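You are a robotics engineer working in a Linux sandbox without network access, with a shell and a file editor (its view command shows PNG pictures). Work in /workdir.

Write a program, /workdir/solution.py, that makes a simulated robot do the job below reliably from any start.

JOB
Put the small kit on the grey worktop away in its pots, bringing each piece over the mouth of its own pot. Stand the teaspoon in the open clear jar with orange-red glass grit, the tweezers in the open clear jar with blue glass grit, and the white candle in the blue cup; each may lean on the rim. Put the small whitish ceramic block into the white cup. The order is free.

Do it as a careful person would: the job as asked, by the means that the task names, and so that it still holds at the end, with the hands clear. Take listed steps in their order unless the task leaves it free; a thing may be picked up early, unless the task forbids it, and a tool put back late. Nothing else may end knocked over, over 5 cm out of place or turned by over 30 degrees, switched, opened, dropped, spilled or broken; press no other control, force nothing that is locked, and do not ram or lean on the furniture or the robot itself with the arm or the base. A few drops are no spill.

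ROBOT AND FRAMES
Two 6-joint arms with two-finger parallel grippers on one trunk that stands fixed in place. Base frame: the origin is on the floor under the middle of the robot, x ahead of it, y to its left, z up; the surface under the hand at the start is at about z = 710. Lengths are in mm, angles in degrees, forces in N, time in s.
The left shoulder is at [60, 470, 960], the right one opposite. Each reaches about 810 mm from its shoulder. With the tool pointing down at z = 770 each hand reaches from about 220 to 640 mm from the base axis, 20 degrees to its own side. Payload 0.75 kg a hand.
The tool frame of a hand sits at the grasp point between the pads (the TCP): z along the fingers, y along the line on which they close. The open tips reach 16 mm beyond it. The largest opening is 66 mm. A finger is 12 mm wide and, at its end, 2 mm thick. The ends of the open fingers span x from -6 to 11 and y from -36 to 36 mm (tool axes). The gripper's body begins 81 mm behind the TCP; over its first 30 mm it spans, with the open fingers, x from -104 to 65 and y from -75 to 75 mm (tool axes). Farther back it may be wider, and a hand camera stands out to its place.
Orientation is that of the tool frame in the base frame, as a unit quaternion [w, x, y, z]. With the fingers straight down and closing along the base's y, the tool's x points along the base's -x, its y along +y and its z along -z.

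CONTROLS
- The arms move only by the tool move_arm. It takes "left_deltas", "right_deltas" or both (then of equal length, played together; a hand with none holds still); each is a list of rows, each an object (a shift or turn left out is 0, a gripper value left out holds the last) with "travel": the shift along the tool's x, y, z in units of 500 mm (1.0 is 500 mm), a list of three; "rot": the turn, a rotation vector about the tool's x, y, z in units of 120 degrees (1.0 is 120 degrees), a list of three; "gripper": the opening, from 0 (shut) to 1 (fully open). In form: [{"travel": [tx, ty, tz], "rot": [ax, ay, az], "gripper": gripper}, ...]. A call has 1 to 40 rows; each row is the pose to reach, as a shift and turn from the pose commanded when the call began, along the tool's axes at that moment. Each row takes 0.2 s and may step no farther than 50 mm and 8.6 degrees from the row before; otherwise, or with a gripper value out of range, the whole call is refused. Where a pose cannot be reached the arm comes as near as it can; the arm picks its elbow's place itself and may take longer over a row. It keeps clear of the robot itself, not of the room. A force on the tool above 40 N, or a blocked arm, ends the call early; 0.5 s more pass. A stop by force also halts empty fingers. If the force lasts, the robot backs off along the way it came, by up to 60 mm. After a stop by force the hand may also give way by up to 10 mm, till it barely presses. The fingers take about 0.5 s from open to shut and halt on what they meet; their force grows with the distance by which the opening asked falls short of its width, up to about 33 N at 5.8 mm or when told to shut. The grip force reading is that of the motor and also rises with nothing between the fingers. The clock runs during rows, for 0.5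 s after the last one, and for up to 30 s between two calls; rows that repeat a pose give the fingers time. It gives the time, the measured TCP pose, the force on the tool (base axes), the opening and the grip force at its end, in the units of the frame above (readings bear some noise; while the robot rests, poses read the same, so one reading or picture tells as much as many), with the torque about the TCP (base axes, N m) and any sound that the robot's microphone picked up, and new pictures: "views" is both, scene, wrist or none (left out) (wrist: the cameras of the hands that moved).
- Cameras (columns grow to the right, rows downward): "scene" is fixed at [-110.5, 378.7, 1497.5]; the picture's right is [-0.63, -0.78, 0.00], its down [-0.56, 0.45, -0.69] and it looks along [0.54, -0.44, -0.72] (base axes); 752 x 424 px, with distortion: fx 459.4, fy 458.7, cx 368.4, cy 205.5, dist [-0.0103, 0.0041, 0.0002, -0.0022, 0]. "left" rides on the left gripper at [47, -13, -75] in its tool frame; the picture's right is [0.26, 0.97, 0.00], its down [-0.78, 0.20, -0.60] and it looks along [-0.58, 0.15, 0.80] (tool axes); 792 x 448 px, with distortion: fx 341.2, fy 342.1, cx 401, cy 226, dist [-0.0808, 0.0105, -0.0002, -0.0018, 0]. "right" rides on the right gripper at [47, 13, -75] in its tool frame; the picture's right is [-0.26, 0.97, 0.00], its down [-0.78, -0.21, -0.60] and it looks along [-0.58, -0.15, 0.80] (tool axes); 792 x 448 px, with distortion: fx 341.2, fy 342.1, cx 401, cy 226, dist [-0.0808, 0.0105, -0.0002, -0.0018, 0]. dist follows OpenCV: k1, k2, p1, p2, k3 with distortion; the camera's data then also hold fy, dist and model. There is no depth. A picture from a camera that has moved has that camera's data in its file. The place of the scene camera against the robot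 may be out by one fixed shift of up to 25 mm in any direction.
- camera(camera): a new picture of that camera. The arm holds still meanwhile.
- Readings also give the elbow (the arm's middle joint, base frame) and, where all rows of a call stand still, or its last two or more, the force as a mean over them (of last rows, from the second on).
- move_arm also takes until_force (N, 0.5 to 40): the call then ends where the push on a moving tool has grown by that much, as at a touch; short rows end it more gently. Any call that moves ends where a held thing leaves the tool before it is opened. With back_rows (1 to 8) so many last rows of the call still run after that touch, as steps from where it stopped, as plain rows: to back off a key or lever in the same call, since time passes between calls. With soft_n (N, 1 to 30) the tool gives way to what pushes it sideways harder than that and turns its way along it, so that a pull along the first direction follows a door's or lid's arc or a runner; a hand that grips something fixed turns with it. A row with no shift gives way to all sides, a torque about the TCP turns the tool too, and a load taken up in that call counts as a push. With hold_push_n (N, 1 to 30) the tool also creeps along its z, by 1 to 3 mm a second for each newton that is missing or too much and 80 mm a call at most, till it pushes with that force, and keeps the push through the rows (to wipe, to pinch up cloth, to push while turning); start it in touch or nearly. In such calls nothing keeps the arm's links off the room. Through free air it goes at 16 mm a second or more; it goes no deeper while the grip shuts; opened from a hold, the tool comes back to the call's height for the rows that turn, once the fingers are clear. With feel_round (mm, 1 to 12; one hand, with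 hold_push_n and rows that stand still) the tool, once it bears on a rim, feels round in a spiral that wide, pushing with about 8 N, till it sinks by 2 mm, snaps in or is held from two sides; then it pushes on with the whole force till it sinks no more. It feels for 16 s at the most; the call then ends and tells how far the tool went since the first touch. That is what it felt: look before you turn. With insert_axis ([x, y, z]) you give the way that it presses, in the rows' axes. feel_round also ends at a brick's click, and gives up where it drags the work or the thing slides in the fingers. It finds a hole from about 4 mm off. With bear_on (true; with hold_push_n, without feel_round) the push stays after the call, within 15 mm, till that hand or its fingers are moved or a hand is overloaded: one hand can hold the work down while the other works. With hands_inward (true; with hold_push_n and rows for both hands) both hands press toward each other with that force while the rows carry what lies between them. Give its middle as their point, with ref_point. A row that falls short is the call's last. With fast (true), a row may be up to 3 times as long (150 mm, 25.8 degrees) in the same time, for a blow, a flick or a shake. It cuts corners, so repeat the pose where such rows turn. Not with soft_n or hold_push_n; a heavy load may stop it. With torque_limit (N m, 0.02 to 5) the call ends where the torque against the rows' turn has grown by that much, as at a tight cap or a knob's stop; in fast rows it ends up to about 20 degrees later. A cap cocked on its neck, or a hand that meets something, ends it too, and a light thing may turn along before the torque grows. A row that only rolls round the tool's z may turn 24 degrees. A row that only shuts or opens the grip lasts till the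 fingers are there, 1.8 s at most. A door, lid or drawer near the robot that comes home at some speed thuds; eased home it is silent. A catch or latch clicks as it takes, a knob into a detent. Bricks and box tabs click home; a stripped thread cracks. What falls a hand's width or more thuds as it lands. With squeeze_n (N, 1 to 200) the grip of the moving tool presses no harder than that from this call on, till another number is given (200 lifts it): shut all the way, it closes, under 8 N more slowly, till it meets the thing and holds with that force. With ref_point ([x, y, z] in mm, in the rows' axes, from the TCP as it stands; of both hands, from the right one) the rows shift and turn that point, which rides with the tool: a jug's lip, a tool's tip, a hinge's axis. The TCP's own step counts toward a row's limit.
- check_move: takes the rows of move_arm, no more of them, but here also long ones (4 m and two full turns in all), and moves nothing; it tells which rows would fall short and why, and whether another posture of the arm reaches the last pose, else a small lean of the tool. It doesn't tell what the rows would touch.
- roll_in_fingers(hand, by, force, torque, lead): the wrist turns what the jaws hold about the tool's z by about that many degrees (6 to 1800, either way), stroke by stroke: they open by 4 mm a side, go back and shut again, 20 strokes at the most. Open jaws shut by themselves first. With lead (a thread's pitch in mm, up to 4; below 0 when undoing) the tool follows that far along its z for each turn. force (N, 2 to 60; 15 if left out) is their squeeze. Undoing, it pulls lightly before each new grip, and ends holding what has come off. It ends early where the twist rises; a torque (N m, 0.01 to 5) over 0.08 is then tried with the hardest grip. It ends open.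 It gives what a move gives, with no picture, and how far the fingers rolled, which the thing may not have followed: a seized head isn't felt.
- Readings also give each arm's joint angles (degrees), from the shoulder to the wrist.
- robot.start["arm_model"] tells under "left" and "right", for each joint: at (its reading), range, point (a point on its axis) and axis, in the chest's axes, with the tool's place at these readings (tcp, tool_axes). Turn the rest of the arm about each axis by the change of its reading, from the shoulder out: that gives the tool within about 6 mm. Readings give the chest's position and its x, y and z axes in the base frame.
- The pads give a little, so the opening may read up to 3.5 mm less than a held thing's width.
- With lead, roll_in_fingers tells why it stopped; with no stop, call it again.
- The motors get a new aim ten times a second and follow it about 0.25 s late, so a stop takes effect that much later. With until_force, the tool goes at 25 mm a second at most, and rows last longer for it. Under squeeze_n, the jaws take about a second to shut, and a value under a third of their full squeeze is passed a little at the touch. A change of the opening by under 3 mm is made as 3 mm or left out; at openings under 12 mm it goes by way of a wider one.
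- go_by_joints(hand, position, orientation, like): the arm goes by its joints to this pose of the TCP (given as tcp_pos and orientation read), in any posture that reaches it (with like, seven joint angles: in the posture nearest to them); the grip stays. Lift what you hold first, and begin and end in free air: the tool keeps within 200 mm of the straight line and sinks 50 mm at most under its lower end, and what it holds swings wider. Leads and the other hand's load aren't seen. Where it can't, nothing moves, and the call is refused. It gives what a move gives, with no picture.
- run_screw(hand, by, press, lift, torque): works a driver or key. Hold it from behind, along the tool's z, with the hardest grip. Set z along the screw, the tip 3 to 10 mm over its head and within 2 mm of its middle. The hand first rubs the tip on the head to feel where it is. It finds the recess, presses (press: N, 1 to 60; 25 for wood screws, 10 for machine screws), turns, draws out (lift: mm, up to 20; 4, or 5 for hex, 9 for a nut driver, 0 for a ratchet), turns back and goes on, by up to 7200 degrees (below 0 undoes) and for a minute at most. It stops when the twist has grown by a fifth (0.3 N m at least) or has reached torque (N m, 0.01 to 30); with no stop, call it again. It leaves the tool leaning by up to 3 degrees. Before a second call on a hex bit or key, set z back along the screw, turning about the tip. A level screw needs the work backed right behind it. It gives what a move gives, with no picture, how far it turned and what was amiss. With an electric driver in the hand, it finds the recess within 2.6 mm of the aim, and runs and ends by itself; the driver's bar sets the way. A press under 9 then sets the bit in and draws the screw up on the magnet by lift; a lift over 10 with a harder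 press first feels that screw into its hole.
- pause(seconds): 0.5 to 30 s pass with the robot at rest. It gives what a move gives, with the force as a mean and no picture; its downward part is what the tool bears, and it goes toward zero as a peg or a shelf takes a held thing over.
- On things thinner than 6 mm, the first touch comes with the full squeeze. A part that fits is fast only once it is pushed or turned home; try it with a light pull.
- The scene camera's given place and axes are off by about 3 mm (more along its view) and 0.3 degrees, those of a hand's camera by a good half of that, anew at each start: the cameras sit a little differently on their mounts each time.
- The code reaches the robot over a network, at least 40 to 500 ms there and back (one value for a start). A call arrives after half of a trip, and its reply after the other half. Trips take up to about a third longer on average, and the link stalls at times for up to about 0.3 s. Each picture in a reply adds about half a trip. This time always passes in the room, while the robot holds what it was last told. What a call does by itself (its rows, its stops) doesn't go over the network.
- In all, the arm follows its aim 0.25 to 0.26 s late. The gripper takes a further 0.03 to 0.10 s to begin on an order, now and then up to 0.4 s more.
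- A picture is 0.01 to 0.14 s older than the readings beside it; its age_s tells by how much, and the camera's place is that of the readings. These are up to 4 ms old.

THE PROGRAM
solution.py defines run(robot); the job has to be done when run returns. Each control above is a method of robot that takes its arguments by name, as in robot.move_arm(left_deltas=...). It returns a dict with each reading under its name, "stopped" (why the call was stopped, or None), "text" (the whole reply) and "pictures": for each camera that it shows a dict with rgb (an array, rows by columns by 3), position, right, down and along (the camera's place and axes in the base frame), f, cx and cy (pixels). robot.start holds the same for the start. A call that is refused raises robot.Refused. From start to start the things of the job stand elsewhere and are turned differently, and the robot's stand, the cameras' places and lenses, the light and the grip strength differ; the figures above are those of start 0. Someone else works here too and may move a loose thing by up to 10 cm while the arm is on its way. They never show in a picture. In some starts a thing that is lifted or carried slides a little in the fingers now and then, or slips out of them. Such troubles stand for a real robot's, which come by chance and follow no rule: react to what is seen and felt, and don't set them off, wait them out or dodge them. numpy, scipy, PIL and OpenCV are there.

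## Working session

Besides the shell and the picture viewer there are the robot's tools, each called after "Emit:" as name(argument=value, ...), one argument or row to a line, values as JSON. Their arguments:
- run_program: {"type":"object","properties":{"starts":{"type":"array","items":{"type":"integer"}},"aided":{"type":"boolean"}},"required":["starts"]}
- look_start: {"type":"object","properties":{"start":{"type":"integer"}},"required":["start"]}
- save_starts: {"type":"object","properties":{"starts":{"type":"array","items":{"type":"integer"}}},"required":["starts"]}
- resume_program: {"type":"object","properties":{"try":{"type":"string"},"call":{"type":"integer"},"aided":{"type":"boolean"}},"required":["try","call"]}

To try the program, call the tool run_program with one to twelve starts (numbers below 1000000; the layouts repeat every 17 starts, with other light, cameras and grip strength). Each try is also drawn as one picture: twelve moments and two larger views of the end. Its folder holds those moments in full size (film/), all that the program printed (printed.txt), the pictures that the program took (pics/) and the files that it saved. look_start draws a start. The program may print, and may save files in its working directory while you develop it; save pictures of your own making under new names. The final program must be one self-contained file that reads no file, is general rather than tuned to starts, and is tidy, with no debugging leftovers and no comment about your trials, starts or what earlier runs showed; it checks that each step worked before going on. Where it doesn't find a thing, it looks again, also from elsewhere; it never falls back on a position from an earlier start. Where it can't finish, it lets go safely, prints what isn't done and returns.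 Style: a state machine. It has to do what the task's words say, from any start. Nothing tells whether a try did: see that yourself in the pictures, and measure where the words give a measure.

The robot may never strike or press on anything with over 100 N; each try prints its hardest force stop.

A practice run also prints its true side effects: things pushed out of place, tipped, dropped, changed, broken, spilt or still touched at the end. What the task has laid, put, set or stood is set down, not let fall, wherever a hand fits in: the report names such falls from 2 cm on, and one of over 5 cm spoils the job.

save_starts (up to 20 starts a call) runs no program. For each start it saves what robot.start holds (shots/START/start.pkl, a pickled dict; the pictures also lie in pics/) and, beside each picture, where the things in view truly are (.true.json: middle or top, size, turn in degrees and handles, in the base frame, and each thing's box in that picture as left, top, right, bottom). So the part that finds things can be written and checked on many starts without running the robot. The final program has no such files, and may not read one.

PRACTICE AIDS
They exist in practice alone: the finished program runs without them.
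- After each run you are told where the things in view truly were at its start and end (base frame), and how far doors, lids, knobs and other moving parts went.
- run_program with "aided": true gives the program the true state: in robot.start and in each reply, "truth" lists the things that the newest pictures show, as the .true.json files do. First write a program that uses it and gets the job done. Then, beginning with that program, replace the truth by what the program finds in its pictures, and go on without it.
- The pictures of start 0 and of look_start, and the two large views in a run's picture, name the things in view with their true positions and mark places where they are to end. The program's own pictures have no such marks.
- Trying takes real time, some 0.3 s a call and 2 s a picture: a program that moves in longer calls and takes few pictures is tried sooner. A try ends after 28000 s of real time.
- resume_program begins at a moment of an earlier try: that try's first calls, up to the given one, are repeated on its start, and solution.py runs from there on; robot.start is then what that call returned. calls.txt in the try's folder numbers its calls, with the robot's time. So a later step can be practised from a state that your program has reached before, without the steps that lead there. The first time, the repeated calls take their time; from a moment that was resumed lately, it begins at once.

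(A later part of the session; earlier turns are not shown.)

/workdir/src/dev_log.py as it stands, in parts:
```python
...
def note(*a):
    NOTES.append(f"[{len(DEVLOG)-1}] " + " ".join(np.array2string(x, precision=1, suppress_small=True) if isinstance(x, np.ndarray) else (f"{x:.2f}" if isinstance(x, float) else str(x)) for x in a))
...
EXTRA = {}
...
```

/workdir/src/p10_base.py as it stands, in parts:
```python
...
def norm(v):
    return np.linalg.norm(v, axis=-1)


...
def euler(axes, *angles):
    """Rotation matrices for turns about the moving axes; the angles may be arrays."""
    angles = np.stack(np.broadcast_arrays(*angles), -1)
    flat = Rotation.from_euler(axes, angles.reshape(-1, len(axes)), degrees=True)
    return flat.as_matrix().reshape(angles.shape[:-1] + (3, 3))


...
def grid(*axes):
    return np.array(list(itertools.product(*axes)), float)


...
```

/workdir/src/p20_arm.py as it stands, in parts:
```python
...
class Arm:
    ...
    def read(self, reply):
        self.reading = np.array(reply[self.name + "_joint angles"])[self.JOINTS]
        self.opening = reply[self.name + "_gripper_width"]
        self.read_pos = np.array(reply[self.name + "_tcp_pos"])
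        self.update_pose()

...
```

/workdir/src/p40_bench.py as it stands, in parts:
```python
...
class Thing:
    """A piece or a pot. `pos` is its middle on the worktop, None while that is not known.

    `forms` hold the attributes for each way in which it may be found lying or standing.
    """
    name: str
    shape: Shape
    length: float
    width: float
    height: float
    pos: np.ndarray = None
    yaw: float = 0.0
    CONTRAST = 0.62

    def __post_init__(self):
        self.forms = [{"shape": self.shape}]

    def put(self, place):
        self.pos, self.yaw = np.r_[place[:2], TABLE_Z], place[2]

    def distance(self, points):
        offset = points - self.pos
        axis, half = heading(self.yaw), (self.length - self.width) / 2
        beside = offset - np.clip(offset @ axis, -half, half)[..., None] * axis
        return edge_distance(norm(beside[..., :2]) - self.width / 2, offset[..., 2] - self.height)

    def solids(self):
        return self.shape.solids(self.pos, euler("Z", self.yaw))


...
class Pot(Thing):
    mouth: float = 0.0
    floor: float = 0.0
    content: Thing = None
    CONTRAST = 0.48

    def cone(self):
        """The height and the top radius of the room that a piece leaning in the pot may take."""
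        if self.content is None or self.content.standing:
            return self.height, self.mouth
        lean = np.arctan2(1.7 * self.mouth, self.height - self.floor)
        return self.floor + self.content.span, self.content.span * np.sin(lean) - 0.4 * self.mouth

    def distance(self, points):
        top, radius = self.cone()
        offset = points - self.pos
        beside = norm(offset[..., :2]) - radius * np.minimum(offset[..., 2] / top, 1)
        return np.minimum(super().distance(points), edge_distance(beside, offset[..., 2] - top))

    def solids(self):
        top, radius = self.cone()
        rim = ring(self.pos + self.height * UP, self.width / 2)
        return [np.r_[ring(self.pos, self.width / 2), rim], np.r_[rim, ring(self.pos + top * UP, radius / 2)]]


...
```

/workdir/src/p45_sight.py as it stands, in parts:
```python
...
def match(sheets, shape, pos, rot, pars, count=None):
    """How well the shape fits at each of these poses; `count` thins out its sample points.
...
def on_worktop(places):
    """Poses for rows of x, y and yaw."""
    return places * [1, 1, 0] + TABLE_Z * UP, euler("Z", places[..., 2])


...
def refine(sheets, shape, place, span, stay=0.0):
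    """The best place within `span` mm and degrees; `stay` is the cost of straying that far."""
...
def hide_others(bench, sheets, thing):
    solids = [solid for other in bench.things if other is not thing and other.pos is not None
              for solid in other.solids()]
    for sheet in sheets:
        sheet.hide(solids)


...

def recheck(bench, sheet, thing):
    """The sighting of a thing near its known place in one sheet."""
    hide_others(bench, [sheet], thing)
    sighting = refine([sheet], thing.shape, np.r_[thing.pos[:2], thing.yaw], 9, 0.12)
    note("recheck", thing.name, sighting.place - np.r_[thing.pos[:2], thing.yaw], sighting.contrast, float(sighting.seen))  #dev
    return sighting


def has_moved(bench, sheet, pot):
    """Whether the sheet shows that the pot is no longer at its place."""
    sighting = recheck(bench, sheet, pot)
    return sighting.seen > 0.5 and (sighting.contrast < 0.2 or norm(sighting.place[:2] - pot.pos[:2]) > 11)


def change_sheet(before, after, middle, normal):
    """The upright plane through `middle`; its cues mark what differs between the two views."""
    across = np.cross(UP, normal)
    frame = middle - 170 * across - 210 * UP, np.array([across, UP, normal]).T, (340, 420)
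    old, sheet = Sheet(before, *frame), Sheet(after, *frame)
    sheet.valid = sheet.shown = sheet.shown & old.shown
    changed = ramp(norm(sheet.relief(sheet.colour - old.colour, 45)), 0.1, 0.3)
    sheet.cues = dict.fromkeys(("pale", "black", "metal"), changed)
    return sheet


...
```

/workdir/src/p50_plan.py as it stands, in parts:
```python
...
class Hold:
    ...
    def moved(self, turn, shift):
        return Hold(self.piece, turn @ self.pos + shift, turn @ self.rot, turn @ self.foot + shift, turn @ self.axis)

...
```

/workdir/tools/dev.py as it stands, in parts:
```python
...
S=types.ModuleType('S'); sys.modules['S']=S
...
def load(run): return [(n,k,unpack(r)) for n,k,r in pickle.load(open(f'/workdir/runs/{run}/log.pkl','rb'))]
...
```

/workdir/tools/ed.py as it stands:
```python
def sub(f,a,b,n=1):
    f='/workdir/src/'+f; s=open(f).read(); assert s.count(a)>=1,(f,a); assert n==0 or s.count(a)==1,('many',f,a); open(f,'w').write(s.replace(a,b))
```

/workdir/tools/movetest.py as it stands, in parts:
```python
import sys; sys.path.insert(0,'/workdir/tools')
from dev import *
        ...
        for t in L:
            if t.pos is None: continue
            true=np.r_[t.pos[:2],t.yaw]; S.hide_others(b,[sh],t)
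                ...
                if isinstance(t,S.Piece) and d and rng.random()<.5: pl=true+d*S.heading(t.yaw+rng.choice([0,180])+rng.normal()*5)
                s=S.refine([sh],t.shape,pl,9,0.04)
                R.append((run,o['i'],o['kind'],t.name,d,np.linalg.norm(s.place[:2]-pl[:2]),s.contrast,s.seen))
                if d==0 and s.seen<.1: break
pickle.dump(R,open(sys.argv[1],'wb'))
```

```bash
cd /workdir && cat > /tmp/e4.py <<'E'
import sys; sys.path.insert(0,'/workdir/tools')
from ed import sub
s=open('/workdir/src/p45_sight.py').read()
i,j=s.index('def recheck('),s.index('def change_sheet')
s=s[:i]+'''def recheck(bench, sheet, thing):
    """The sighting of a thing near its known place in one sheet, and whether it seems to have moved."""
    hide_others(bench, [sheet], thing)
    place = np.r_[thing.pos[:2], thing.yaw]
    sighting = refine([sheet], thing.shape, place, 9, 0.12)
    if sighting.seen < thing.SEEN:
        return None, False
    shifts = grid(np.arange(-100, 101, 4), np.arange(-100, 101, 4), (0,)) @ euler("Z", thing.yaw).T
    rivals = np.r_[[sighting.place], sighting.place + shifts[norm(shifts) > 15]]
    scores = match([sheet], thing.shape, *on_worktop(rivals), (0.3, 0.6))
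    note("recheck", thing.name, sighting.place - place, sighting.contrast, float(sighting.seen), float(scores[1:].max() - scores[0]))  #dev
    EXTRA["re"] = norm(sighting.place - place), sighting.contrast, sighting.seen, scores[1:].max() - scores[0]  #dev
    return sighting, sighting.contrast < 0.25 or scores.max() > scores[0] + 0.04


'''+s[j:]
open('/workdir/src/p45_sight.py','w').write(s)
sub('p40_bench.py','    CONTRAST = 0.62\n','    CONTRAST, SEEN = 0.62, 0.15\n')
sub('p40_bench.py','    CONTRAST = 0.48\n','    CONTRAST, SEEN = 0.48, 0.6\n')
s=open('/workdir/tools/movetest.py').read()
i,j=s.index("                s=S.refine([sh],t.shape,pl"),s.index("pickle.dump(R")
s=s[:i]+'''                t.put(pl); s,m=S.recheck(b,sh,t); t.put(true)
                if s is None:
                    if d==0: break
                    R.append((run,o['i'],o['kind'],t.name,d,0,1,0,-1)); continue
                R.append((run,o['i'],o['kind'],t.name,d,*map(float,S.EXTRA['re'])))
'''+s[j:]
s=s.replace("            if t.pos is None: continue","            if t.pos is None or t.name=='candle' and run=='011_start4' and o['i']>410: continue")
open('/workdir/tools/movetest.py','w').write(s)
E
python /tmp/e4.py; export OMP_NUM_THREADS=1; (python tools/movetest.py /tmp/m1.pkl 009_start0 010_start0 010_start1 011_start3 & python tools/movetest.py /tmp/m2.pkl 009_start1 011_start4 011_start5; wait); cat > /tmp/m.py <<'E'
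import pickle,numpy as np
np.set_printoptions(precision=2,suppress=True,linewidth=200)
R=pickle.load(open('/tmp/m1.pkl','rb'))+pickle.load(open('/tmp/m2.pkl','rb'))
for grp,f in (('pots watch',lambda r:r[2]=='watch'),('pots at',lambda r:r[2]=='at' and ('cup' in r[3] or 'jar' in r[3])),('rods',lambda r:r[3] in('teaspoon','tweezers','candle')),('block',lambda r:r[3]=='block')):
    print(grp)
    for d in (0,15,25,40,70):
        a=np.array([r[5:] for r in R if f(r) and r[4]==d]); s=a[:,2]>0
        print(' ',d,len(a),'unseen',(~s).sum(),'rival',np.percentile(a[s,3],[0,5,25,50,75,95,100]),'flag',np.array([np.mean((a[:,1]<.25)|(a[:,3]>t)|(a[:,0]>11)) for t in (0,.04,.08)]))
for r in R:
    if r[4]==0 and (r[8]>0 or r[6]<.3 or r[5]>9): print(r[:4],np.array(r[5:]))
E
python /tmp/m.py
```

```text
pots watch
  0 106 unseen 0 rival [-0.18 -0.11  0.04  0.11  0.14  0.22  0.24] flag [0.84 0.75 0.6 ]
  15 106 unseen 0 rival [-0.17 -0.12  0.07  0.16  0.3   0.47  0.63] flag [0.93 0.91 0.86]
  25 106 unseen 1 rival [-0.08  0.09  0.34  0.47  0.7   0.82  0.85] flag [0.96 0.96 0.95]
  40 106 unseen 2 rival [0.16 0.25 0.52 0.66 0.78 0.92 0.94] flag [0.98 0.98 0.98]
  70 106 unseen 23 rival [0.09 0.3  0.68 0.83 0.97 1.05 1.14] flag [0.78 0.78 0.78]
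pots at
  0 14 unseen 0 rival [-0.21 -0.18 -0.12 -0.07  0.07  0.2   0.23] flag [0.36 0.36 0.21]
  15 14 unseen 0 rival [-0.2  -0.17 -0.09 -0.06  0.1   0.44  0.47] flag [0.93 0.93 0.93]
  25 14 unseen 4 rival [0.25 0.3  0.44 0.53 0.61 0.77 0.83] flag [0.71 0.71 0.71]
  40 14 unseen 5 rival [0.24 0.37 0.59 0.75 0.81 0.88 0.91] flag [0.64 0.64 0.64]
  70 14 unseen 8 rival [0.68 0.68 0.75 0.93 0.95 1.01 1.02] flag [0.43 0.43 0.43]
rods
  0 77 unseen 0 rival [-0.42 -0.39 -0.3  -0.17 -0.1   0.02  0.07] flag [0.08 0.05 0.03]
  15 77 unseen 1 rival [-0.38 -0.3  -0.13 -0.05  0.06  0.13  0.22] flag [0.55 0.53 0.4 ]
  25 77 unseen 4 rival [-0.05 -0.01  0.08  0.16  0.32  0.6   0.73] flag [0.88 0.79 0.74]
  40 77 unseen 6 rival [0.04 0.05 0.17 0.34 0.51 0.75 0.92] flag [0.92 0.92 0.84]
  70 77 unseen 16 rival [-0.03  0.01  0.15  0.39  0.58  0.89  1.11] flag [0.75 0.73 0.69]
block
  0 17 unseen 0 rival [-0.71 -0.67 -0.62 -0.45 -0.37 -0.19  0.07] flag [0.06 0.06 0.  ]
  15 17 unseen 0 rival [-0.7  -0.66 -0.56 -0.36  0.12  0.26  0.3 ] flag [0.88 0.88 0.88]
  25 17 unseen 3 rival [-0.27 -0.06  0.39  0.52  0.64  0.77  0.8 ] flag [0.82 0.82 0.82]
  40 17 unseen 8 rival [0.76 0.77 0.82 0.91 1.01 1.22 1.34] flag [0.53 0.53 0.53]
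  70 17 unseen 8 rival [0.29 0.4  0.61 0.78 0.81 1.02 1.07] flag [0.53 0.53 0.53]
('009_start0', 300, 'at', 'tweezers') [6.16 0.21 0.36 0.04]
('009_start0', 344, 'at', 'tweezers') [6.08 0.2  0.32 0.07]
('009_start0', 384, 'at', 'blue cup') [1.24 0.47 0.65 0.23]
('010_start0', 160, 'watch', 'jar with blue grit') [2.01 0.92 1.   0.02]
('010_start0', 164, 'watch', 'jar with blue grit') [2.02 0.93 1.   0.01]
('010_start0', 168, 'watch', 'jar with blue grit') [1.23 0.92 1.   0.01]
('010_start0', 170, 'watch', 'jar with blue grit') [1.94 0.9  1.   0.05]
('010_start0', 183, 'at', 'jar with orange-red grit') [0.75 0.83 1.   0.07]
('010_start0', 196, 'watch', 'jar with orange-red grit') [0.29 0.61 1.   0.1 ]
('010_start0', 200, 'watch', 'jar with orange-red grit') [0.27 0.62 1.   0.08]
('010_start0', 204, 'watch', 'jar with orange-red grit') [1.47 0.61 1.   0.09]
('010_start0', 206, 'watch', 'jar with orange-red grit') [1.47 0.51 1.   0.21]
('010_start0', 232, 'watch', 'white cup') [5.95 0.8  0.95 0.15]
('010_start1', 155, 'watch', 'jar with blue grit') [2.29 0.76 1.   0.14]
('010_start1', 159, 'watch', 'jar with blue grit') [2.11 0.76 1.   0.15]
('010_start1', 164, 'watch', 'jar with blue grit') [2.06 0.76 1.   0.15]
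('010_start1', 166, 'watch', 'jar with blue grit') [2.05 0.67 1.   0.24]
('010_start1', 251, 'watch', 'jar with orange-red grit') [5.57 0.76 1.   0.09]
('011_start3', 117, 'watch', 'jar with blue grit') [3.4  0.72 1.   0.14]
('011_start3', 121, 'watch', 'jar with blue grit') [3.57 0.73 1.   0.12]
('011_start3', 124, 'watch', 'jar with blue grit') [3.79 0.73 1.   0.13]
('011_start3', 127, 'watch', 'jar with blue grit') [3.66 0.73 1.   0.13]
('011_start3', 129, 'watch', 'jar with blue grit') [3.66 0.72 1.   0.14]
('011_start3', 299, 'watch', 'white cup') [7.03 0.63 0.99 0.07]
('011_start3', 301, 'watch', 'white cup') [5.35 0.64 0.99 0.08]
('011_start3', 304, 'watch', 'white cup') [5.48 0.74 0.93 0.02]
('011_start3', 310, 'watch', 'white cup') [5.42 0.59 0.99 0.1 ]
('011_start3', 313, 'watch', 'white cup') [7.06 0.68 0.99 0.05]
('011_start3', 321, 'watch', 'white cup') [6.11 0.81 0.73 0.  ]
('011_start3', 364, 'at', 'blue cup') [3.05 0.71 0.92 0.13]
('011_start3', 379, 'watch', 'blue cup') [3.94 0.84 1.   0.06]
('011_start3', 383, 'watch', 'blue cup') [4.69 0.81 1.   0.07]
('011_start3', 387, 'watch', 'blue cup') [4.88 0.72 1.   0.15]
('011_start3', 389, 'watch', 'blue cup') [4.69 0.68 1.   0.2 ]
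('011_start4', 141, 'at', 'teaspoon') [3.5  0.64 0.47 0.01]
('011_start4', 177, 'watch', 'jar with orange-red grit') [0.87 0.82 0.86 0.05]
('011_start4', 194, 'watch', 'jar with orange-red grit') [1.23 0.53 1.   0.09]
('011_start4', 197, 'watch', 'jar with orange-red grit') [1.23 0.53 1.   0.11]
('011_start4', 200, 'watch', 'jar with orange-red grit') [1.31 0.53 1.   0.13]
('011_start4', 202, 'watch', 'jar with orange-red grit') [1.23 0.53 1.   0.11]
('011_start4', 204, 'watch', 'jar with orange-red grit') [1.2  0.47 1.   0.18]
('011_start4', 216, 'at', 'white cup') [3.6  0.77 1.   0.18]
('011_start4', 229, 'watch', 'white cup') [6.54 0.74 1.   0.04]
('011_start4', 232, 'watch', 'white cup') [4.74 0.69 1.   0.01]
('011_start4', 236, 'watch', 'white cup') [4.97 0.6  0.96 0.05]
('011_start4', 242, 'watch', 'white cup') [3.65 0.6  1.   0.16]
('011_start4', 244, 'watch', 'white cup') [5.94 0.71 1.   0.1 ]
('011_start4', 248, 'watch', 'white cup') [3.83 0.69 0.97 0.07]
('011_start4', 253, 'watch', 'white cup') [4.61 0.63 1.   0.13]
('011_start4', 255, 'watch', 'white cup') [4.64 0.64 1.   0.12]
('011_start4', 258, 'watch', 'white cup') [4.02 0.66 0.96 0.1 ]
('011_start4', 263, 'watch', 'white cup') [4.25 0.61 1.   0.13]
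('011_start4', 265, 'watch', 'white cup') [6.06 0.67 1.   0.1 ]
('011_start4', 269, 'watch', 'white cup') [4.46 0.71 0.96 0.07]
('011_start4', 274, 'watch', 'white cup') [4.14 0.62 1.   0.15]
('011_start4', 276, 'watch', 'white cup') [6.64 0.74 1.   0.11]
('011_start4', 280, 'watch', 'white cup') [3.93 0.69 0.96 0.1 ]
('011_start4', 285, 'watch', 'white cup') [7.03 0.73 1.   0.11]
('011_start4', 287, 'watch', 'white cup') [6.02 0.69 1.   0.11]
('011_start4', 290, 'watch', 'white cup') [3.4  0.66 0.96 0.1 ]
('011_start4', 295, 'watch', 'white cup') [4.43 0.62 1.   0.14]
('011_start4', 297, 'watch', 'white cup') [4.43 0.62 1.   0.15]
('011_start4', 303, 'watch', 'white cup') [6.18 0.73 0.96 0.07]
('011_start4', 353, 'at', 'candle') [1.02 0.9  0.7  0.02]
('011_start4', 355, 'at', 'candle') [1.98 0.89 0.78 0.04]
('011_start4', 434, 'watch', 'blue cup') [3.46 0.71 1.   0.11]
('011_start4', 438, 'watch', 'blue cup') [1.07 0.82 1.   0.04]
('011_start4', 440, 'watch', 'blue cup') [3.71 0.69 1.   0.14]
('011_start4', 442, 'watch', 'blue cup') [1.03 0.74 0.98 0.11]
('011_start5', 140, 'watch', 'jar with blue grit') [0.71 0.79 0.98 0.03]
('011_start5', 144, 'watch', 'jar with blue grit') [0.71 0.79 0.98 0.03]
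('011_start5', 147, 'watch', 'jar with blue grit') [0.85 0.78 0.97 0.05]
('011_start5', 149, 'watch', 'jar with blue grit') [1.74 0.77 0.93 0.11]
('011_start5', 177, 'watch', 'jar with orange-red grit') [1.41 0.75 1.   0.14]
('011_start5', 180, 'watch', 'jar with orange-red grit') [1.2  0.76 1.   0.12]
('011_start5', 182, 'watch', 'jar with orange-red grit') [1.29 0.75 1.   0.12]
('011_start5', 186, 'watch', 'jar with orange-red grit') [1.55 0.75 1.   0.12]
('011_start5', 188, 'watch', 'jar with orange-red grit') [1.91 0.66 1.   0.18]
('011_start5', 204, 'at', 'block') [10.79  0.33  1.    0.07]
('011_start5', 244, 'at', 'white cup') [3.46 0.75 1.   0.07]
('011_start5', 257, 'watch', 'white cup') [2.11 0.43 1.   0.19]
('011_start5', 259, 'watch', 'white cup') [1.83 0.3  1.   0.14]
('011_start5', 261, 'watch', 'white cup') [10.77  0.64  1.   -0.06]
('011_start5', 263, 'watch', 'white cup') [10.78  0.63  1.   -0.01]
('011_start5', 266, 'watch', 'white cup') [7.31 0.49 0.89 0.13]
('011_start5', 271, 'watch', 'white cup') [3.17 0.49 1.   0.17]
('011_start5', 273, 'watch', 'white cup') [4.44 0.37 1.   0.15]
('011_start5', 276, 'watch', 'white cup') [2.81 0.24 0.91 0.19]
('011_start5', 281, 'watch', 'white cup') [2.29 0.45 1.   0.23]
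('011_start5', 283, 'watch', 'white cup') [2.78 0.32 1.   0.1 ]
('011_start5', 286, 'watch', 'white cup') [2.1  0.3  0.9  0.22]
('011_start5', 291, 'watch', 'white cup') [3.83 0.51 1.   0.22]
('011_start5', 293, 'watch', 'white cup') [2.92 0.34 1.   0.12]
('011_start5', 296, 'watch', 'white cup') [5.16 0.36 0.91 0.19]
('011_start5', 301, 'watch', 'white cup') [5.09 0.53 1.   0.18]
('011_start5', 303, 'watch', 'white cup') [4.23 0.32 1.   0.18]
('011_start5', 307, 'watch', 'white cup') [4.04 0.25 0.91 0.23]
('011_start5', 312, 'watch', 'white cup') [2.71 0.48 1.   0.18]
('011_start5', 314, 'watch', 'white cup') [2.52 0.3  1.   0.12]
('011_start5', 318, 'watch', 'white cup') [0.72 0.26 0.92 0.24]
('011_start5', 368, 'at', 'candle') [2.67 0.95 0.71 0.05]
('011_start5', 392, 'watch', 'blue cup') [3.14 0.72 1.   0.05]
('011_start5', 394, 'watch', 'blue cup') [3.22 0.78 0.94 0.01]
```

```bash
cd /workdir && wc -l src/*.py && cat src/p10_base.py src/p20_arm.py
```

```text
   44 src/dev_log.py
   85 src/p10_base.py
  202 src/p20_arm.py
  174 src/p30_view.py
   80 src/p35_shape.py
  202 src/p40_bench.py
  260 src/p45_sight.py
  286 src/p50_plan.py
  336 src/p60_job.py
   39 src/x_common.py
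   25 src/x_survey.py
   55 src/x_survey2.py
   93 src/x_try1.py
 1881 total
"""Put the small kit on the worktop away in its pots.

The arms first photograph the bench and work out the zero errors of their joints from the
pictures. Then each piece is found, gripped, turned upright, checked over its pot with the
other hand's camera, lowered to the pot's floor and let go.

Lengths are in mm and angles in degrees. Poses are true poses in the base frame.
"""
import itertools
from dataclasses import dataclass, replace
from enum import Enum

import cv2
import numpy as np
from scipy.spatial.transform import Rotation

TABLE_Z = 710.0
FULL_OPENING = 66.0
HOVER = 90.0
OVER_RIM = 28.0
UP = np.array([0.0, 0.0, 1.0])
TOOL_DOWN = np.diag([-1.0, 1.0, -1.0])
FINGERTIPS = np.array([(x, y, 17.0) for x in (-4.0, 7.0) for y in (-1.0, 1.0)])


class Trouble(Exception):
    """A step did not work out."""


class Stopped(Trouble):
    """The robot ended a move early."""


# ------------------------------------------------------------------ geometry

def norm(v):
    return np.linalg.norm(v, axis=-1)


def unit(v):
    return v / np.maximum(norm(v), 1e-9)[..., None]


def euler(axes, *angles):
    """Rotation matrices for turns about the moving axes; the angles may be arrays."""
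    angles = np.stack(np.broadcast_arrays(*angles), -1)
    flat = Rotation.from_euler(axes, angles.reshape(-1, len(axes)), degrees=True)
    return flat.as_matrix().reshape(angles.shape[:-1] + (3, 3))


def turn_matrix(rotvec):
    return Rotation.from_rotvec(rotvec, degrees=True).as_matrix()


def turn_vector(matrix):
    return Rotation.from_matrix(matrix).as_rotvec(degrees=True)


def wrap(angle, period=360.0):
    return (angle + period / 2) % period - period / 2


def heading(angle):
    """The level unit vector at this angle from the base's x."""
    a = np.radians(angle)
    return np.stack([np.cos(a), np.sin(a), 0 * a], -1)


def bearing(v):
    return np.degrees(np.arctan2(v[..., 1], v[..., 0]))


def ring(centre, radius, count=24):
    return centre + radius * heading(np.arange(count) * 360.0 / count)


def grid(*axes):
    return np.array(list(itertools.product(*axes)), float)


def carried(points, pos, rot):
    """Points given in a tool's frame, in the base frame; pos and rot may be stacks."""
    return pos[..., None, :] + points @ np.swapaxes(rot, -1, -2)


# ------------------------------------------------------------------ the arms

class Arm:
    """One arm: its kinematics, and moves that make up for its joints' sag and friction.

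    Joint values are true angles, that is the readings plus the calibrated zero errors.
    """

    JOINTS = [0, 1, 3, 4, 5, 6]
    ROW_MM, ROW_DEG, ROWS = 40.0, 7.0, 40

    def __init__(self, robot, name):
        self.robot, self.name = robot, name
        model, chest = robot.start["arm_model"][name], robot.start["chest position"]
        points = np.array(model["point"])[self.JOINTS] + chest
        self.shoulder = points[1]
        self.side = np.sign(self.shoulder[1])
        self.spin = np.sign(model["axis"][0][2])
        self.upper, self.fore = norm(points[2] - points[1]), norm(points[4] - points[2])
        self.hand = norm(np.array(model["tcp"]) + chest - points[4])
        outward = (points[2] - points[1]) @ heading(self.spin * model["at"][0])
        self.crank = np.degrees(np.arcsin(outward / self.upper)) - model["at"][1]
        self.limits = np.array(model["range"])[self.JOINTS]
        self.zero, self.mount, self.shift = np.zeros(6), np.zeros(6), np.zeros(3)
        self.command = self.partner = self.camera = self.home = self.hold = None
        self.read(robot.start)

    # kinematics

    def links(self, q):
        """Elbow, wrist, TCP and tool orientation for joint values of shape (..., 6)."""
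        a, b, c, d, e, f = np.moveaxis(np.asarray(q, float), -1, 0)
        elbow = self.shoulder + self.upper * euler("ZY", self.spin * a, b + self.crank)[..., 2]
        forearm = euler("ZY", self.spin * a, b + c)
        wrist = elbow + self.fore * forearm[..., 2]
        rot = forearm @ euler("ZYZ", self.spin * d, e, self.spin * f)
        return elbow, wrist, wrist + self.hand * rot[..., 2], rot

    def pose_at(self, q):
        return self.links(q)[2:]

    def solve(self, pos, rot, branch):
        """Joint values for tool poses, wrist bent to the side `branch`; NaN out of reach."""
        reach = pos - self.hand * rot[..., 2] - self.shoulder
        span = norm(reach)
        with np.errstate(invalid="ignore"):
            lift = np.arccos((self.upper ** 2 + span ** 2 - self.fore ** 2) / (2 * self.upper * span))
            drop = np.arccos((self.fore ** 2 + span ** 2 - self.upper ** 2) / (2 * self.fore * span))
        slope = np.arccos(reach[..., 2] / span)
        b = np.degrees(slope - lift) - self.crank
        pitch = np.degrees(slope + drop)
        m = np.swapaxes(euler("ZY", bearing(reach), np.nan_to_num(pitch)), -1, -2) @ rot
        d = np.degrees(np.arctan2(branch * m[..., 1, 2], branch * m[..., 0, 2]))
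        e = branch * np.degrees(np.arccos(np.clip(m[..., 2, 2], -1, 1)))
        f = np.degrees(np.arctan2(branch * m[..., 2, 1], -branch * m[..., 2, 0]))
        return np.stack([self.spin * bearing(reach), b, pitch - b,
                         self.spin * d, e, self.spin * f], -1)

    def solve_near(self, pos, rot, q):
        options = np.array([self.solve(pos, rot, branch) for branch in (1, -1)])
        return options[np.argmin(np.nan_to_num(norm(options - q), nan=1e9))]

    def posture(self, x, y, z, yaw, tilt, roll):
        """Joint values for a pose that is given for the left hand and mirrored for the right."""
        rot = euler("ZY", yaw * self.side, -tilt) @ TOOL_DOWN @ euler("Z", roll * self.side)
        options = np.array([self.solve(np.array([x, y * self.side, z]), rot, branch) for branch in (1, -1)])
        return options[np.argmin(np.nan_to_num(abs(options[:, 3])) + 1000 * (self.leeway(options) < 3))]

    def leeway(self, q):
        """Degrees left to the nearest joint stop; negative out of reach."""
        reading = q - self.zero
        left = np.minimum(reading - self.limits[:, 0], self.limits[:, 1] - reading)
        return np.nan_to_num(left.min(-1), nan=-99.0)

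    def line(self, pos, rot=None, step=8.0):
        """Joint values along the straight way from the present pose."""
        rot = self.rot if rot is None else rot
        turn = turn_vector(rot @ self.rot.T)
        count = int(max(norm(pos - self.pos) / step, 3 * norm(turn) / step)) + 1
        path = [self.q]
        for t in np.linspace(0, 1, count + 1)[1:]:
            path.append(self.solve_near(self.pos + t * (pos - self.pos),
                                        turn_matrix(t * turn) @ self.rot, path[-1]))
        path = np.array(path[1:])
        if self.leeway(path).min() < 0:
            raise Trouble(f"the {self.name} hand can't reach along that line")
        return path

    # readings and moves

    def read(self, reply):
        self.reading = np.array(reply[self.name + "_joint angles"])[self.JOINTS]
        self.opening = reply[self.name + "_gripper_width"]
        self.read_pos = np.array(reply[self.name + "_tcp_pos"])
        self.update_pose()

    def update_pose(self):
        self.q = self.reading + self.zero
        pos, self.rot = self.pose_at(self.q)
        self.pos = pos + self.read_pos + self.shift - self.pose_at(self.reading)[0]

    def set_errors(self, errors):
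        """Adopt the joints' zero errors, the camera mount's error and the shoulder's."""
        self.shoulder = self.shoulder + errors[12:] - self.shift
        self.zero, self.mount, self.shift = errors[:6], errors[6:12], errors[12:]
        self.update_pose()

    def slack(self, q):
        """How far each joint sags from its command, and half the width of its friction band."""
        elbow, wrist, tcp, _ = self.links(q)
        out = heading(self.spin * q[0])
        upper, fore, hand = (np.array([elbow - self.shoulder, wrist - elbow, tcp - wrist]) @ out) / 300
        shoulder = 0.09 + 0.94 * upper + 0.72 * fore + 0.1 * hand
        sag = np.array([0, shoulder, 0.11 + 0.2 * fore + 0.17 * hand, 0,
                        0.38 * hand * np.cos(np.radians(q[3])), 0])
        return sag, np.array([0.19, 0.7 + 0.33 * abs(shoulder), 0.56, 0.3, 0.3, 0.3])

    def aim(self, q, previous, command):
        """The command that brings each joint from `previous` to `q`."""
        sag, band = self.slack(q)
        middle = q - self.zero - sag
        step = q - previous
        return np.where(abs(step) > 0.04, middle + band * np.sign(step),
                        np.clip(command, middle - band, middle + band))

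    def swing(self, q):
        """Go to joint values through free air."""
        command = self.aim(q, self.q, q - self.zero)
        pos, rot = self.pose_at(command)
        x, y, z, w = Rotation.from_matrix(rot).as_quat()
        try:
            reply = self.robot.go_by_joints(hand=self.name, position=(pos - self.shift).tolist(),
                                            orientation=[w, x, y, z], like=np.insert(command, 2, 0.0).tolist())
        except self.robot.Refused as refusal:
            raise Trouble(f"the {self.name} arm refused a move: {refusal}")
        self.command = command
        self.finish(reply)

    def follow(self, path):
        """Pass through joint values, one row each."""
        commands, previous = [self.command], self.q
        for q in path:
            command = self.aim(q, previous, commands[-1])
            (p0, r0), (p1, r1) = self.pose_at(commands[-1]), self.pose_at(command)
            count = int(max(norm(p1 - p0) / self.ROW_MM, norm(turn_vector(r0.T @ r1)) / self.ROW_DEG)) + 1
            commands.extend(np.linspace(commands[-1], command, count + 1)[1:])
            previous = q
        for first in range(1, len(commands), self.ROWS):
            self.send(commands[first:first + self.ROWS])

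    def glide(self, pos, rot=None, step=8.0):
        self.follow(self.line(pos, rot, step))

    def send(self, commands, opening=None, **options):
        origin, axes = self.pose_at(self.command)
        rows = []
        for pos, rot in zip(*self.pose_at(np.array(commands))):
            rows.append({"travel": ((pos - origin) @ axes / 500).tolist(),
                         "rot": (turn_vector(axes.T @ rot) / 120).tolist()})
            if opening is not None:
                rows[-1]["gripper"] = float(np.clip(opening / FULL_OPENING, 0, 1))
        reply = self.robot.move_arm(**{self.name + "_deltas": rows}, **options)
        self.command = commands[-1]
        self.finish(reply)
        return reply

    def finish(self, reply):
        """Take in a reply. After a stop, the robot commands the pose at which it stands."""
        self.read(reply)
        if reply["stopped"]:
            self.command = self.reading.copy()
            raise Stopped(f"the {self.name} arm stopped: {reply['stopped']}")
        if self.hold and self.empty:
            raise Stopped(f"the {self.hold.piece.name} slipped out of the {self.name} hand")

    @property
    def empty(self):
        return self.hold is None or self.opening < self.hold.piece.girth[0]

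    def settle(self, pos, rot, within=1.5):
        """Trim the pose till the TCP is where it should be."""
        for _ in range(4):
            if norm(pos - self.pos) < within and norm(turn_vector(rot @ self.rot.T)) < 1.5:
                break
            self.glide(pos, rot)

    def touch_down(self, pos, rot):
        """Sink till the fingertips rest on the worktop near this pose, then ease the push."""
        for depth in np.arange(1.0, 14.0, 1.7):
            self.glide(pos - depth * UP, rot, 2.0)
            note("touch", depth, self.pos - pos, np.array(self.robot.last[self.name + "_ft_force"]))  #dev
            if self.pos[2] - pos[2] + depth > 3.0:
                break
        self.follow([self.q])

    def grip(self, opening):
        self.send([self.command], opening)

    def look(self):
        return View(self, self.send([self.command], views="wrist")["pictures"][self.name])
```

```bash
cd /workdir && cat src/p60_job.py
```

```text
# ------------------------------------------------------------------ the job

WORKTOP_SPOTS = [(300, 340, 1100, -15, -17, 0), (340, 340, 1100, -15, -2, 0), (370, 340, 1100, -15, 12, 0),
                 (370, 120, 1080, -15, 6, 0), (330, 120, 1080, -15, -7, 0), (290, 130, 1060, -15, -16, 0)]
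SHELF_SPOTS = [(330, 250, 980, 0, 10, 0), (320, 20, 990, -10, 15, 0), (330, 400, 960, -30, 10, 0),
               (350, 250, 940, 30, 20, 0), (350, 100, 940, -50, 25, 0), (350, 200, 940, -20, 30, -90),
               (350, 200, 940, -20, 30, 90), (380, 230, 940, -35, 75, 150), (380, 100, 940, -25, 70, 170),
               (380, 310, 950, 0, 65, 170)]
ELSEWHERE = np.array([(0, 0, 0, 0, 0, 0), (-20, -80, -50, 15, 0, 0), (0, 90, -40, -15, 4, 0)])

State = Enum("State", "SURVEY SEARCH CHOOSE APPROACH GRASP LAY WATCH CARRY LOWER RELEASE CHECK RECOVER FINISH DONE")


class Job:
    """The state machine. Each state is the method of its name, which returns the next state."""

    TRIES, TROUBLES = 7, 20

    def __init__(self, robot):
        self.robot = robot
        self.arms = [Arm(robot, "left"), Arm(robot, "right")]
        for arm, partner in zip(self.arms, self.arms[::-1]):
            arm.partner, arm.home = partner, arm.posture(*WORKTOP_SPOTS[0])
            arm.camera = View(arm, robot.start["pictures"][arm.name])
        self.pieces, self.pots = make_things()
        self.bench = Bench(self.arms, self.pots + self.pieces[::-1])
        self.piece = self.picking = self.placing = self.empty_pot = self.failed = None
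        self.searches = self.troubles = 0
        self.unconfirmed = set()

    def run(self):
        state = State.SURVEY
        while state is not State.DONE:
            note("STATE", state.name, self.piece.name if self.piece else "")  #dev
            try:
                state = getattr(self, state.name.lower())()
            except Trouble as trouble:
                note("TROUBLE", trouble)  #dev
                print(f"{state.name.lower()}: {trouble}")
                self.failed, self.troubles = state, self.troubles + 1
                state = State.RECOVER if self.troubles < self.TROUBLES else State.FINISH

    # looking round

    def tour(self, spots, opening, offset):
        """Pictures from these spots, by one hand after the other; spots without room are left out."""
        views = []
        for arm in self.arms:
            park(self.bench, arm.partner)
            park(self.bench, arm)
            arm.grip(opening)
            for spot in spots + offset:
                try:
                    travel(self.bench, arm, arm.posture(*spot))
                except Stopped:
                    raise
                except Trouble:
                    continue
                views.append(arm.look())
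            park(self.bench, arm)
        return views

    def locate(self, views):
        """Find every thing afresh. A piece that lies on the worktop is not in its pot."""
        sheets = [worktop_sheet(self.bench, view) for view in views]
        for thing in self.bench.things:
            if not find(self.bench, sheets, thing):
                thing.pos = None
            elif thing in self.pieces:
                thing.pot.content = None
        self.searches += 1

    def survey(self):
        for arm in self.arms[::-1]:
            arm.swing(arm.home)
        views = [arm.camera for arm in self.arms]
        for offset in ELSEWHERE:
            views += self.tour(SHELF_SPOTS, FULL_OPENING, offset / 3)
            worktop = self.tour(WORKTOP_SPOTS, 0, offset)
            views += worktop
            try:
                find_furniture(self.bench, calibrate(self.arms, views), worktop)
            except Trouble as trouble:
                print(f"survey: {trouble}")
                continue
            EXTRA["cal"] = [np.r_[arm.zero, arm.mount, arm.shift] for arm in self.arms], self.bench.shelf_x, self.bench.edge_x  #dev
            self.locate(worktop)
            return State.CHOOSE
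        return State.FINISH

    def search(self):
        self.locate(self.tour(WORKTOP_SPOTS, 0, ELSEWHERE[self.searches % len(ELSEWHERE)]))
        return State.CHOOSE

    def choose(self):
        """Take the first piece that no other piece is in the way of; with none, look round again."""
        waiting = [piece for piece in self.pieces if piece.pot.content is None and piece.tries < self.TRIES]
        cleared = self.bench.with_only(self.pots)
        self.piece, self.picking = None, Plan()
        for piece in waiting:
            if piece.pos is None or piece.pot.pos is None:
                continue
            plan = plan_grip(self.bench, piece)
            hindered = plan.merit < GOOD_MERIT and plan_grip(cleared, piece).merit >= plan.merit + 3
            if not hindered or plan.merit > self.picking.merit:
                self.piece, self.picking = piece, plan
            if not hindered:
                break
        if self.piece is None:
            return State.SEARCH if self.searches < (len(ELSEWHERE) if waiting else 1) else State.FINISH
        note("plan", self.piece.name, self.picking.arm.name, self.picking.grip, self.picking.merit, self.picking.shifting)  #dev
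        self.searches = 0
        return State.APPROACH

    # picking up

    def approach(self):
        """Come down round the piece, and see at each stage that it and its neighbours are in place."""
        bench, piece, arm = self.bench, self.piece, self.picking.arm
        park(bench, arm.partner)
        arm.grip(self.picking.grip[OPENING])
        travel(bench, arm, self.picking.postures[0])
        for height, tolerance in ((HOVER, 13), (32, 10), (5, 7)):
            pos, rot, _, _ = grasp_poses(piece, self.picking.grip)
            arm.glide(pos + height * UP, rot)
            sheet = worktop_sheet(bench, arm.look())
            note("at", height, arm.pos - pos - height * UP, true_state(self.robot, piece))  #dev
            if height == HOVER and piece.tries < 2:
                for pot in self.pots:
                    if pot.pos is not None and has_moved(bench, sheet, pot):
                        raise Trouble(f"the {pot.name} is not where it was")
            sighting = recheck(bench, sheet, piece)
            if sighting.seen < 0.12:
                continue
            if sighting.contrast > 0.55:
                piece.put(sighting.place)
            if sighting.contrast < 0.25 or norm(grasp_poses(piece, self.picking.grip)[0] - pos) > tolerance:
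                raise Trouble(f"the {piece.name} is not where it was")
        return State.GRASP

    def grasp(self):
        piece, arm = self.piece, self.picking.arm
        pos, rot, _, _ = grasp_poses(piece, self.picking.grip)
        if piece.standing:
            arm.settle(pos, rot)
        else:
            arm.touch_down(pos, rot)
            if self.picking.grip[LEAN]:
                arm.grip(self.picking.grip[OPENING] - 9)
                arm.touch_down(pos - 1.5 * UP, rot)
        try:
            arm.grip(0)
        except Stopped:
            arm.grip(0)
        note("shut", arm.opening, arm.pos - pos, np.array(self.robot.last[arm.name + "_ft_force"]))  #dev
        if not piece.girth[0] < arm.opening < piece.girth[1]:
            raise Trouble(f"the fingers shut to {arm.opening:.0f} mm on the {piece.name}")
        arm.hold, piece.pos = hold_for(piece, self.picking.grip), None
        arm.glide(pos + HOVER * UP, rot)
        return State.LAY if self.picking.shifting else State.WATCH

    def lay(self):
        """Lay the piece on a free spot, where it can be gripped well."""
        piece, arm = self.piece, self.picking.arm
        park(self.bench, arm.partner)
        laying, middle, yaw = plan_lay(self.bench, arm, piece, self.picking.grip)
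        travel(self.bench, arm, laying.postures[0])
        pos, rot, _, _ = grasp_poses(piece, self.picking.grip, middle, yaw)
        arm.glide(pos + 12 * UP, rot)
        arm.glide(pos + UP, rot, 3.0)
        self.let_go(arm, self.picking.grip[OPENING])
        piece.put(np.r_[middle[:2], yaw])
        piece.shifted += 1
        rise(self.bench, arm)
        return State.CHOOSE if self.picking.shifting else State.SEARCH

    def let_go(self, arm, opening):
        arm.hold = None
        arm.grip(opening)
        self.robot.pause(seconds=1.0)

    # putting away

    def pot_in_place(self, view):
        """Whether the pot still stands where it did; if not, its new place is looked for in the view."""
        pot, sheet = self.piece.pot, worktop_sheet(self.bench, view)
        if not has_moved(self.bench, sheet, pot):
            return True
        if not find(self.bench, [sheet], pot):
            raise Trouble(f"the {pot.name} is not where it was")
        self.piece.tries += 1
        return False

    def watch(self):
        """Post the other hand where it sees the pot, and take a picture of the pot while it is empty."""
        bench, arm = self.bench, self.picking.arm
        self.placing = plan_place(bench, arm, arm.hold)
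        if self.placing.merit == -np.inf or self.piece.tries >= self.TRIES:
            raise Trouble(f"the {self.piece.name} can't be brought to its pot")
        arm.partner.grip(FULL_OPENING)
        for q in plan_watch(bench, self.placing, self.piece)[:12]:
            try:
                travel(bench, arm.partner, q)
            except Stopped:
                raise
            except Trouble:
                continue
            self.empty_pot = arm.partner.look()
            return State.CARRY if self.pot_in_place(self.empty_pot) else State.WATCH
        raise Trouble(f"no view of the {self.piece.pot.name}")

    def measure_hold(self, view):
        """How the piece now sits in the fingers, from the other hand's view; None if it isn't made out."""
        arm, hold = self.picking.arm, self.picking.arm.hold
        middle = arm.pos + arm.rot @ hold.points().mean(0)
        sheet = change_sheet(self.empty_pot, view, middle, unit(arm.rot[:, 1] * [1, 1, 0]))
        pivot = arm.pos + arm.rot @ (hold.foot - hold.axis * (hold.foot @ hold.axis))
        turn, shift, contrast, seen = fit_upright(sheet, self.piece, arm.pos + arm.rot @ hold.pos,
                                                  arm.rot @ hold.rot, pivot, (60, 18, 4))
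        note("hold", arm.opening, arm.pos + arm.rot @ hold.foot - self.piece.pot.pos, true_state(self.robot, self.piece))  #dev
        if contrast < 0.3 or seen < 0.25:
            return None
        return hold.moved(arm.rot.T @ turn @ arm.rot, (turn @ arm.pos + shift - arm.pos) @ arm.rot)

    def carry(self):
        """Bring the piece upright over the pot's mouth, and correct for how it sits in the fingers."""
        bench, pot, arm = self.bench, self.piece.pot, self.picking.arm
        travel(bench, arm, self.placing.postures[0])
        for _ in range(4):
            view = arm.partner.look()
            if not self.pot_in_place(view):
                park(bench, arm)
                return State.WATCH
            arm.hold = self.measure_hold(view) or arm.hold
            yaw = bearing(arm.rot[:, 1]) - 90
            self.placing = plan_place(bench, arm, arm.hold, yaw + np.array([0.0]))
            if self.placing.merit == -np.inf:
                park(bench, arm)
                self.piece.tries += 1
                return State.WATCH
            pos, rot = arm.pose_at(self.placing.postures[0])
            miss = norm((arm.pos + arm.rot @ arm.hold.foot - pot.pos)[:2])
            lean = norm(turn_vector(rot @ arm.rot.T))
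            arm.settle(pos, rot)
            if miss < 7 and lean < 5:
                return State.LOWER
        raise Trouble(f"the {self.piece.name} doesn't come to rest over its pot")

    def lower(self):
        """Down into the mouth, and on to the floor if the pot and the piece are still as they were."""
        pot, arm = self.piece.pot, self.picking.arm
        pos, rot = arm.pose_at(self.placing.postures[-1])
        inside = pot.height - pot.floor - self.piece.drop - 15
        for height in (inside, 0):
            arm.glide(pos + height * UP, rot, 5.0)
            view = arm.partner.look()
            hold = self.measure_hold(view)
            swung = hold is not None and height > 0 and norm(hold.foot - arm.hold.foot) > 15
            if swung or has_moved(self.bench, worktop_sheet(self.bench, view), pot):
                self.piece.tries += 1
                rise(self.bench, arm)
                park(self.bench, arm)
                return State.WATCH
        return State.RELEASE

    def release(self):
        arm = self.picking.arm
        self.let_go(arm, self.piece.gape)
        self.piece.pot.content = self.piece
        arm.glide(*arm.pose_at(self.placing.postures[0]), 6.0)
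        park(self.bench, arm)
        return State.CHECK

    def check(self):
        """See that the piece has stayed in its pot; if it isn't seen there, look round."""
        piece, pot, watcher = self.piece, self.piece.pot, self.picking.arm.partner
        view = watcher.look()
        park(self.bench, watcher)
        hold = hold_for(piece, self.picking.grip)
        foot = pot.pos + pot.floor * UP
        pos, rot = hold.upright(foot, bearing(self.picking.arm.pose_at(self.placing.postures[0])[1][:, 1]) - 90)
        sheet = change_sheet(self.empty_pot, view, foot + piece.span / 2 * UP, unit((view.pos - foot) * [1, 1, 0]))
        _, _, contrast, _ = fit_upright(sheet, piece, pos + rot @ hold.pos, rot @ hold.rot, foot, (36, 6, 20))
        note("check", true_state(self.robot, piece))  #dev
        if contrast > 0.2:
            self.unconfirmed.discard(piece)
            return State.CHOOSE
        self.unconfirmed.add(piece)
        return State.SEARCH

    # trouble, and the end

    def recover(self):
        """Set down what is still held, get the hands clear and look round again."""
        if self.bench.edge_x is None:
            return State.SURVEY if self.troubles < 3 else State.FINISH
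        if self.piece:
            self.piece.tries += 1
            arm = self.picking.arm
            if not arm.empty and self.failed not in (State.LAY, State.RECOVER):
                rise(self.bench, arm)
                self.picking.shifting = False
                return State.LAY
            self.set_down(arm)
        for arm in self.arms:
            rise(self.bench, arm)
        return State.SEARCH

    def set_down(self, arm):
        """Let go of whatever is in the fingers, as low as it goes at this spot."""
        if not arm.empty:
            line = arm.pos - np.arange(0.0, 400.0, 6.0)[:, None] * UP
            way = arm.solve(line, arm.rot, np.sign(arm.q[4]))
            room = (arm.leeway(way) > 0) & (self.bench.clearance(arm, way, arm.opening, arm.hold) > 3)
            arm.follow(way[np.cumprod(room) > 0])
        self.let_go(arm, self.picking.grip[OPENING])

    def finish(self):
        for arm in self.arms:
            try:
                if arm.hold:
                    self.set_down(arm)
                rise(self.bench, arm)
                park(self.bench, arm)
            except Trouble as trouble:
                print(f"finish: {trouble}")
        for piece in self.pieces:
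            if piece.pot.content is None:
                print(f"Not done: the {piece.name} is not in the {piece.pot.name}.")
            elif piece in self.unconfirmed:
                print(f"The {piece.name} was let go in the {piece.pot.name}, but not seen there afterwards.")
        return State.DONE


def run(robot):
    Job(robot).run()
```

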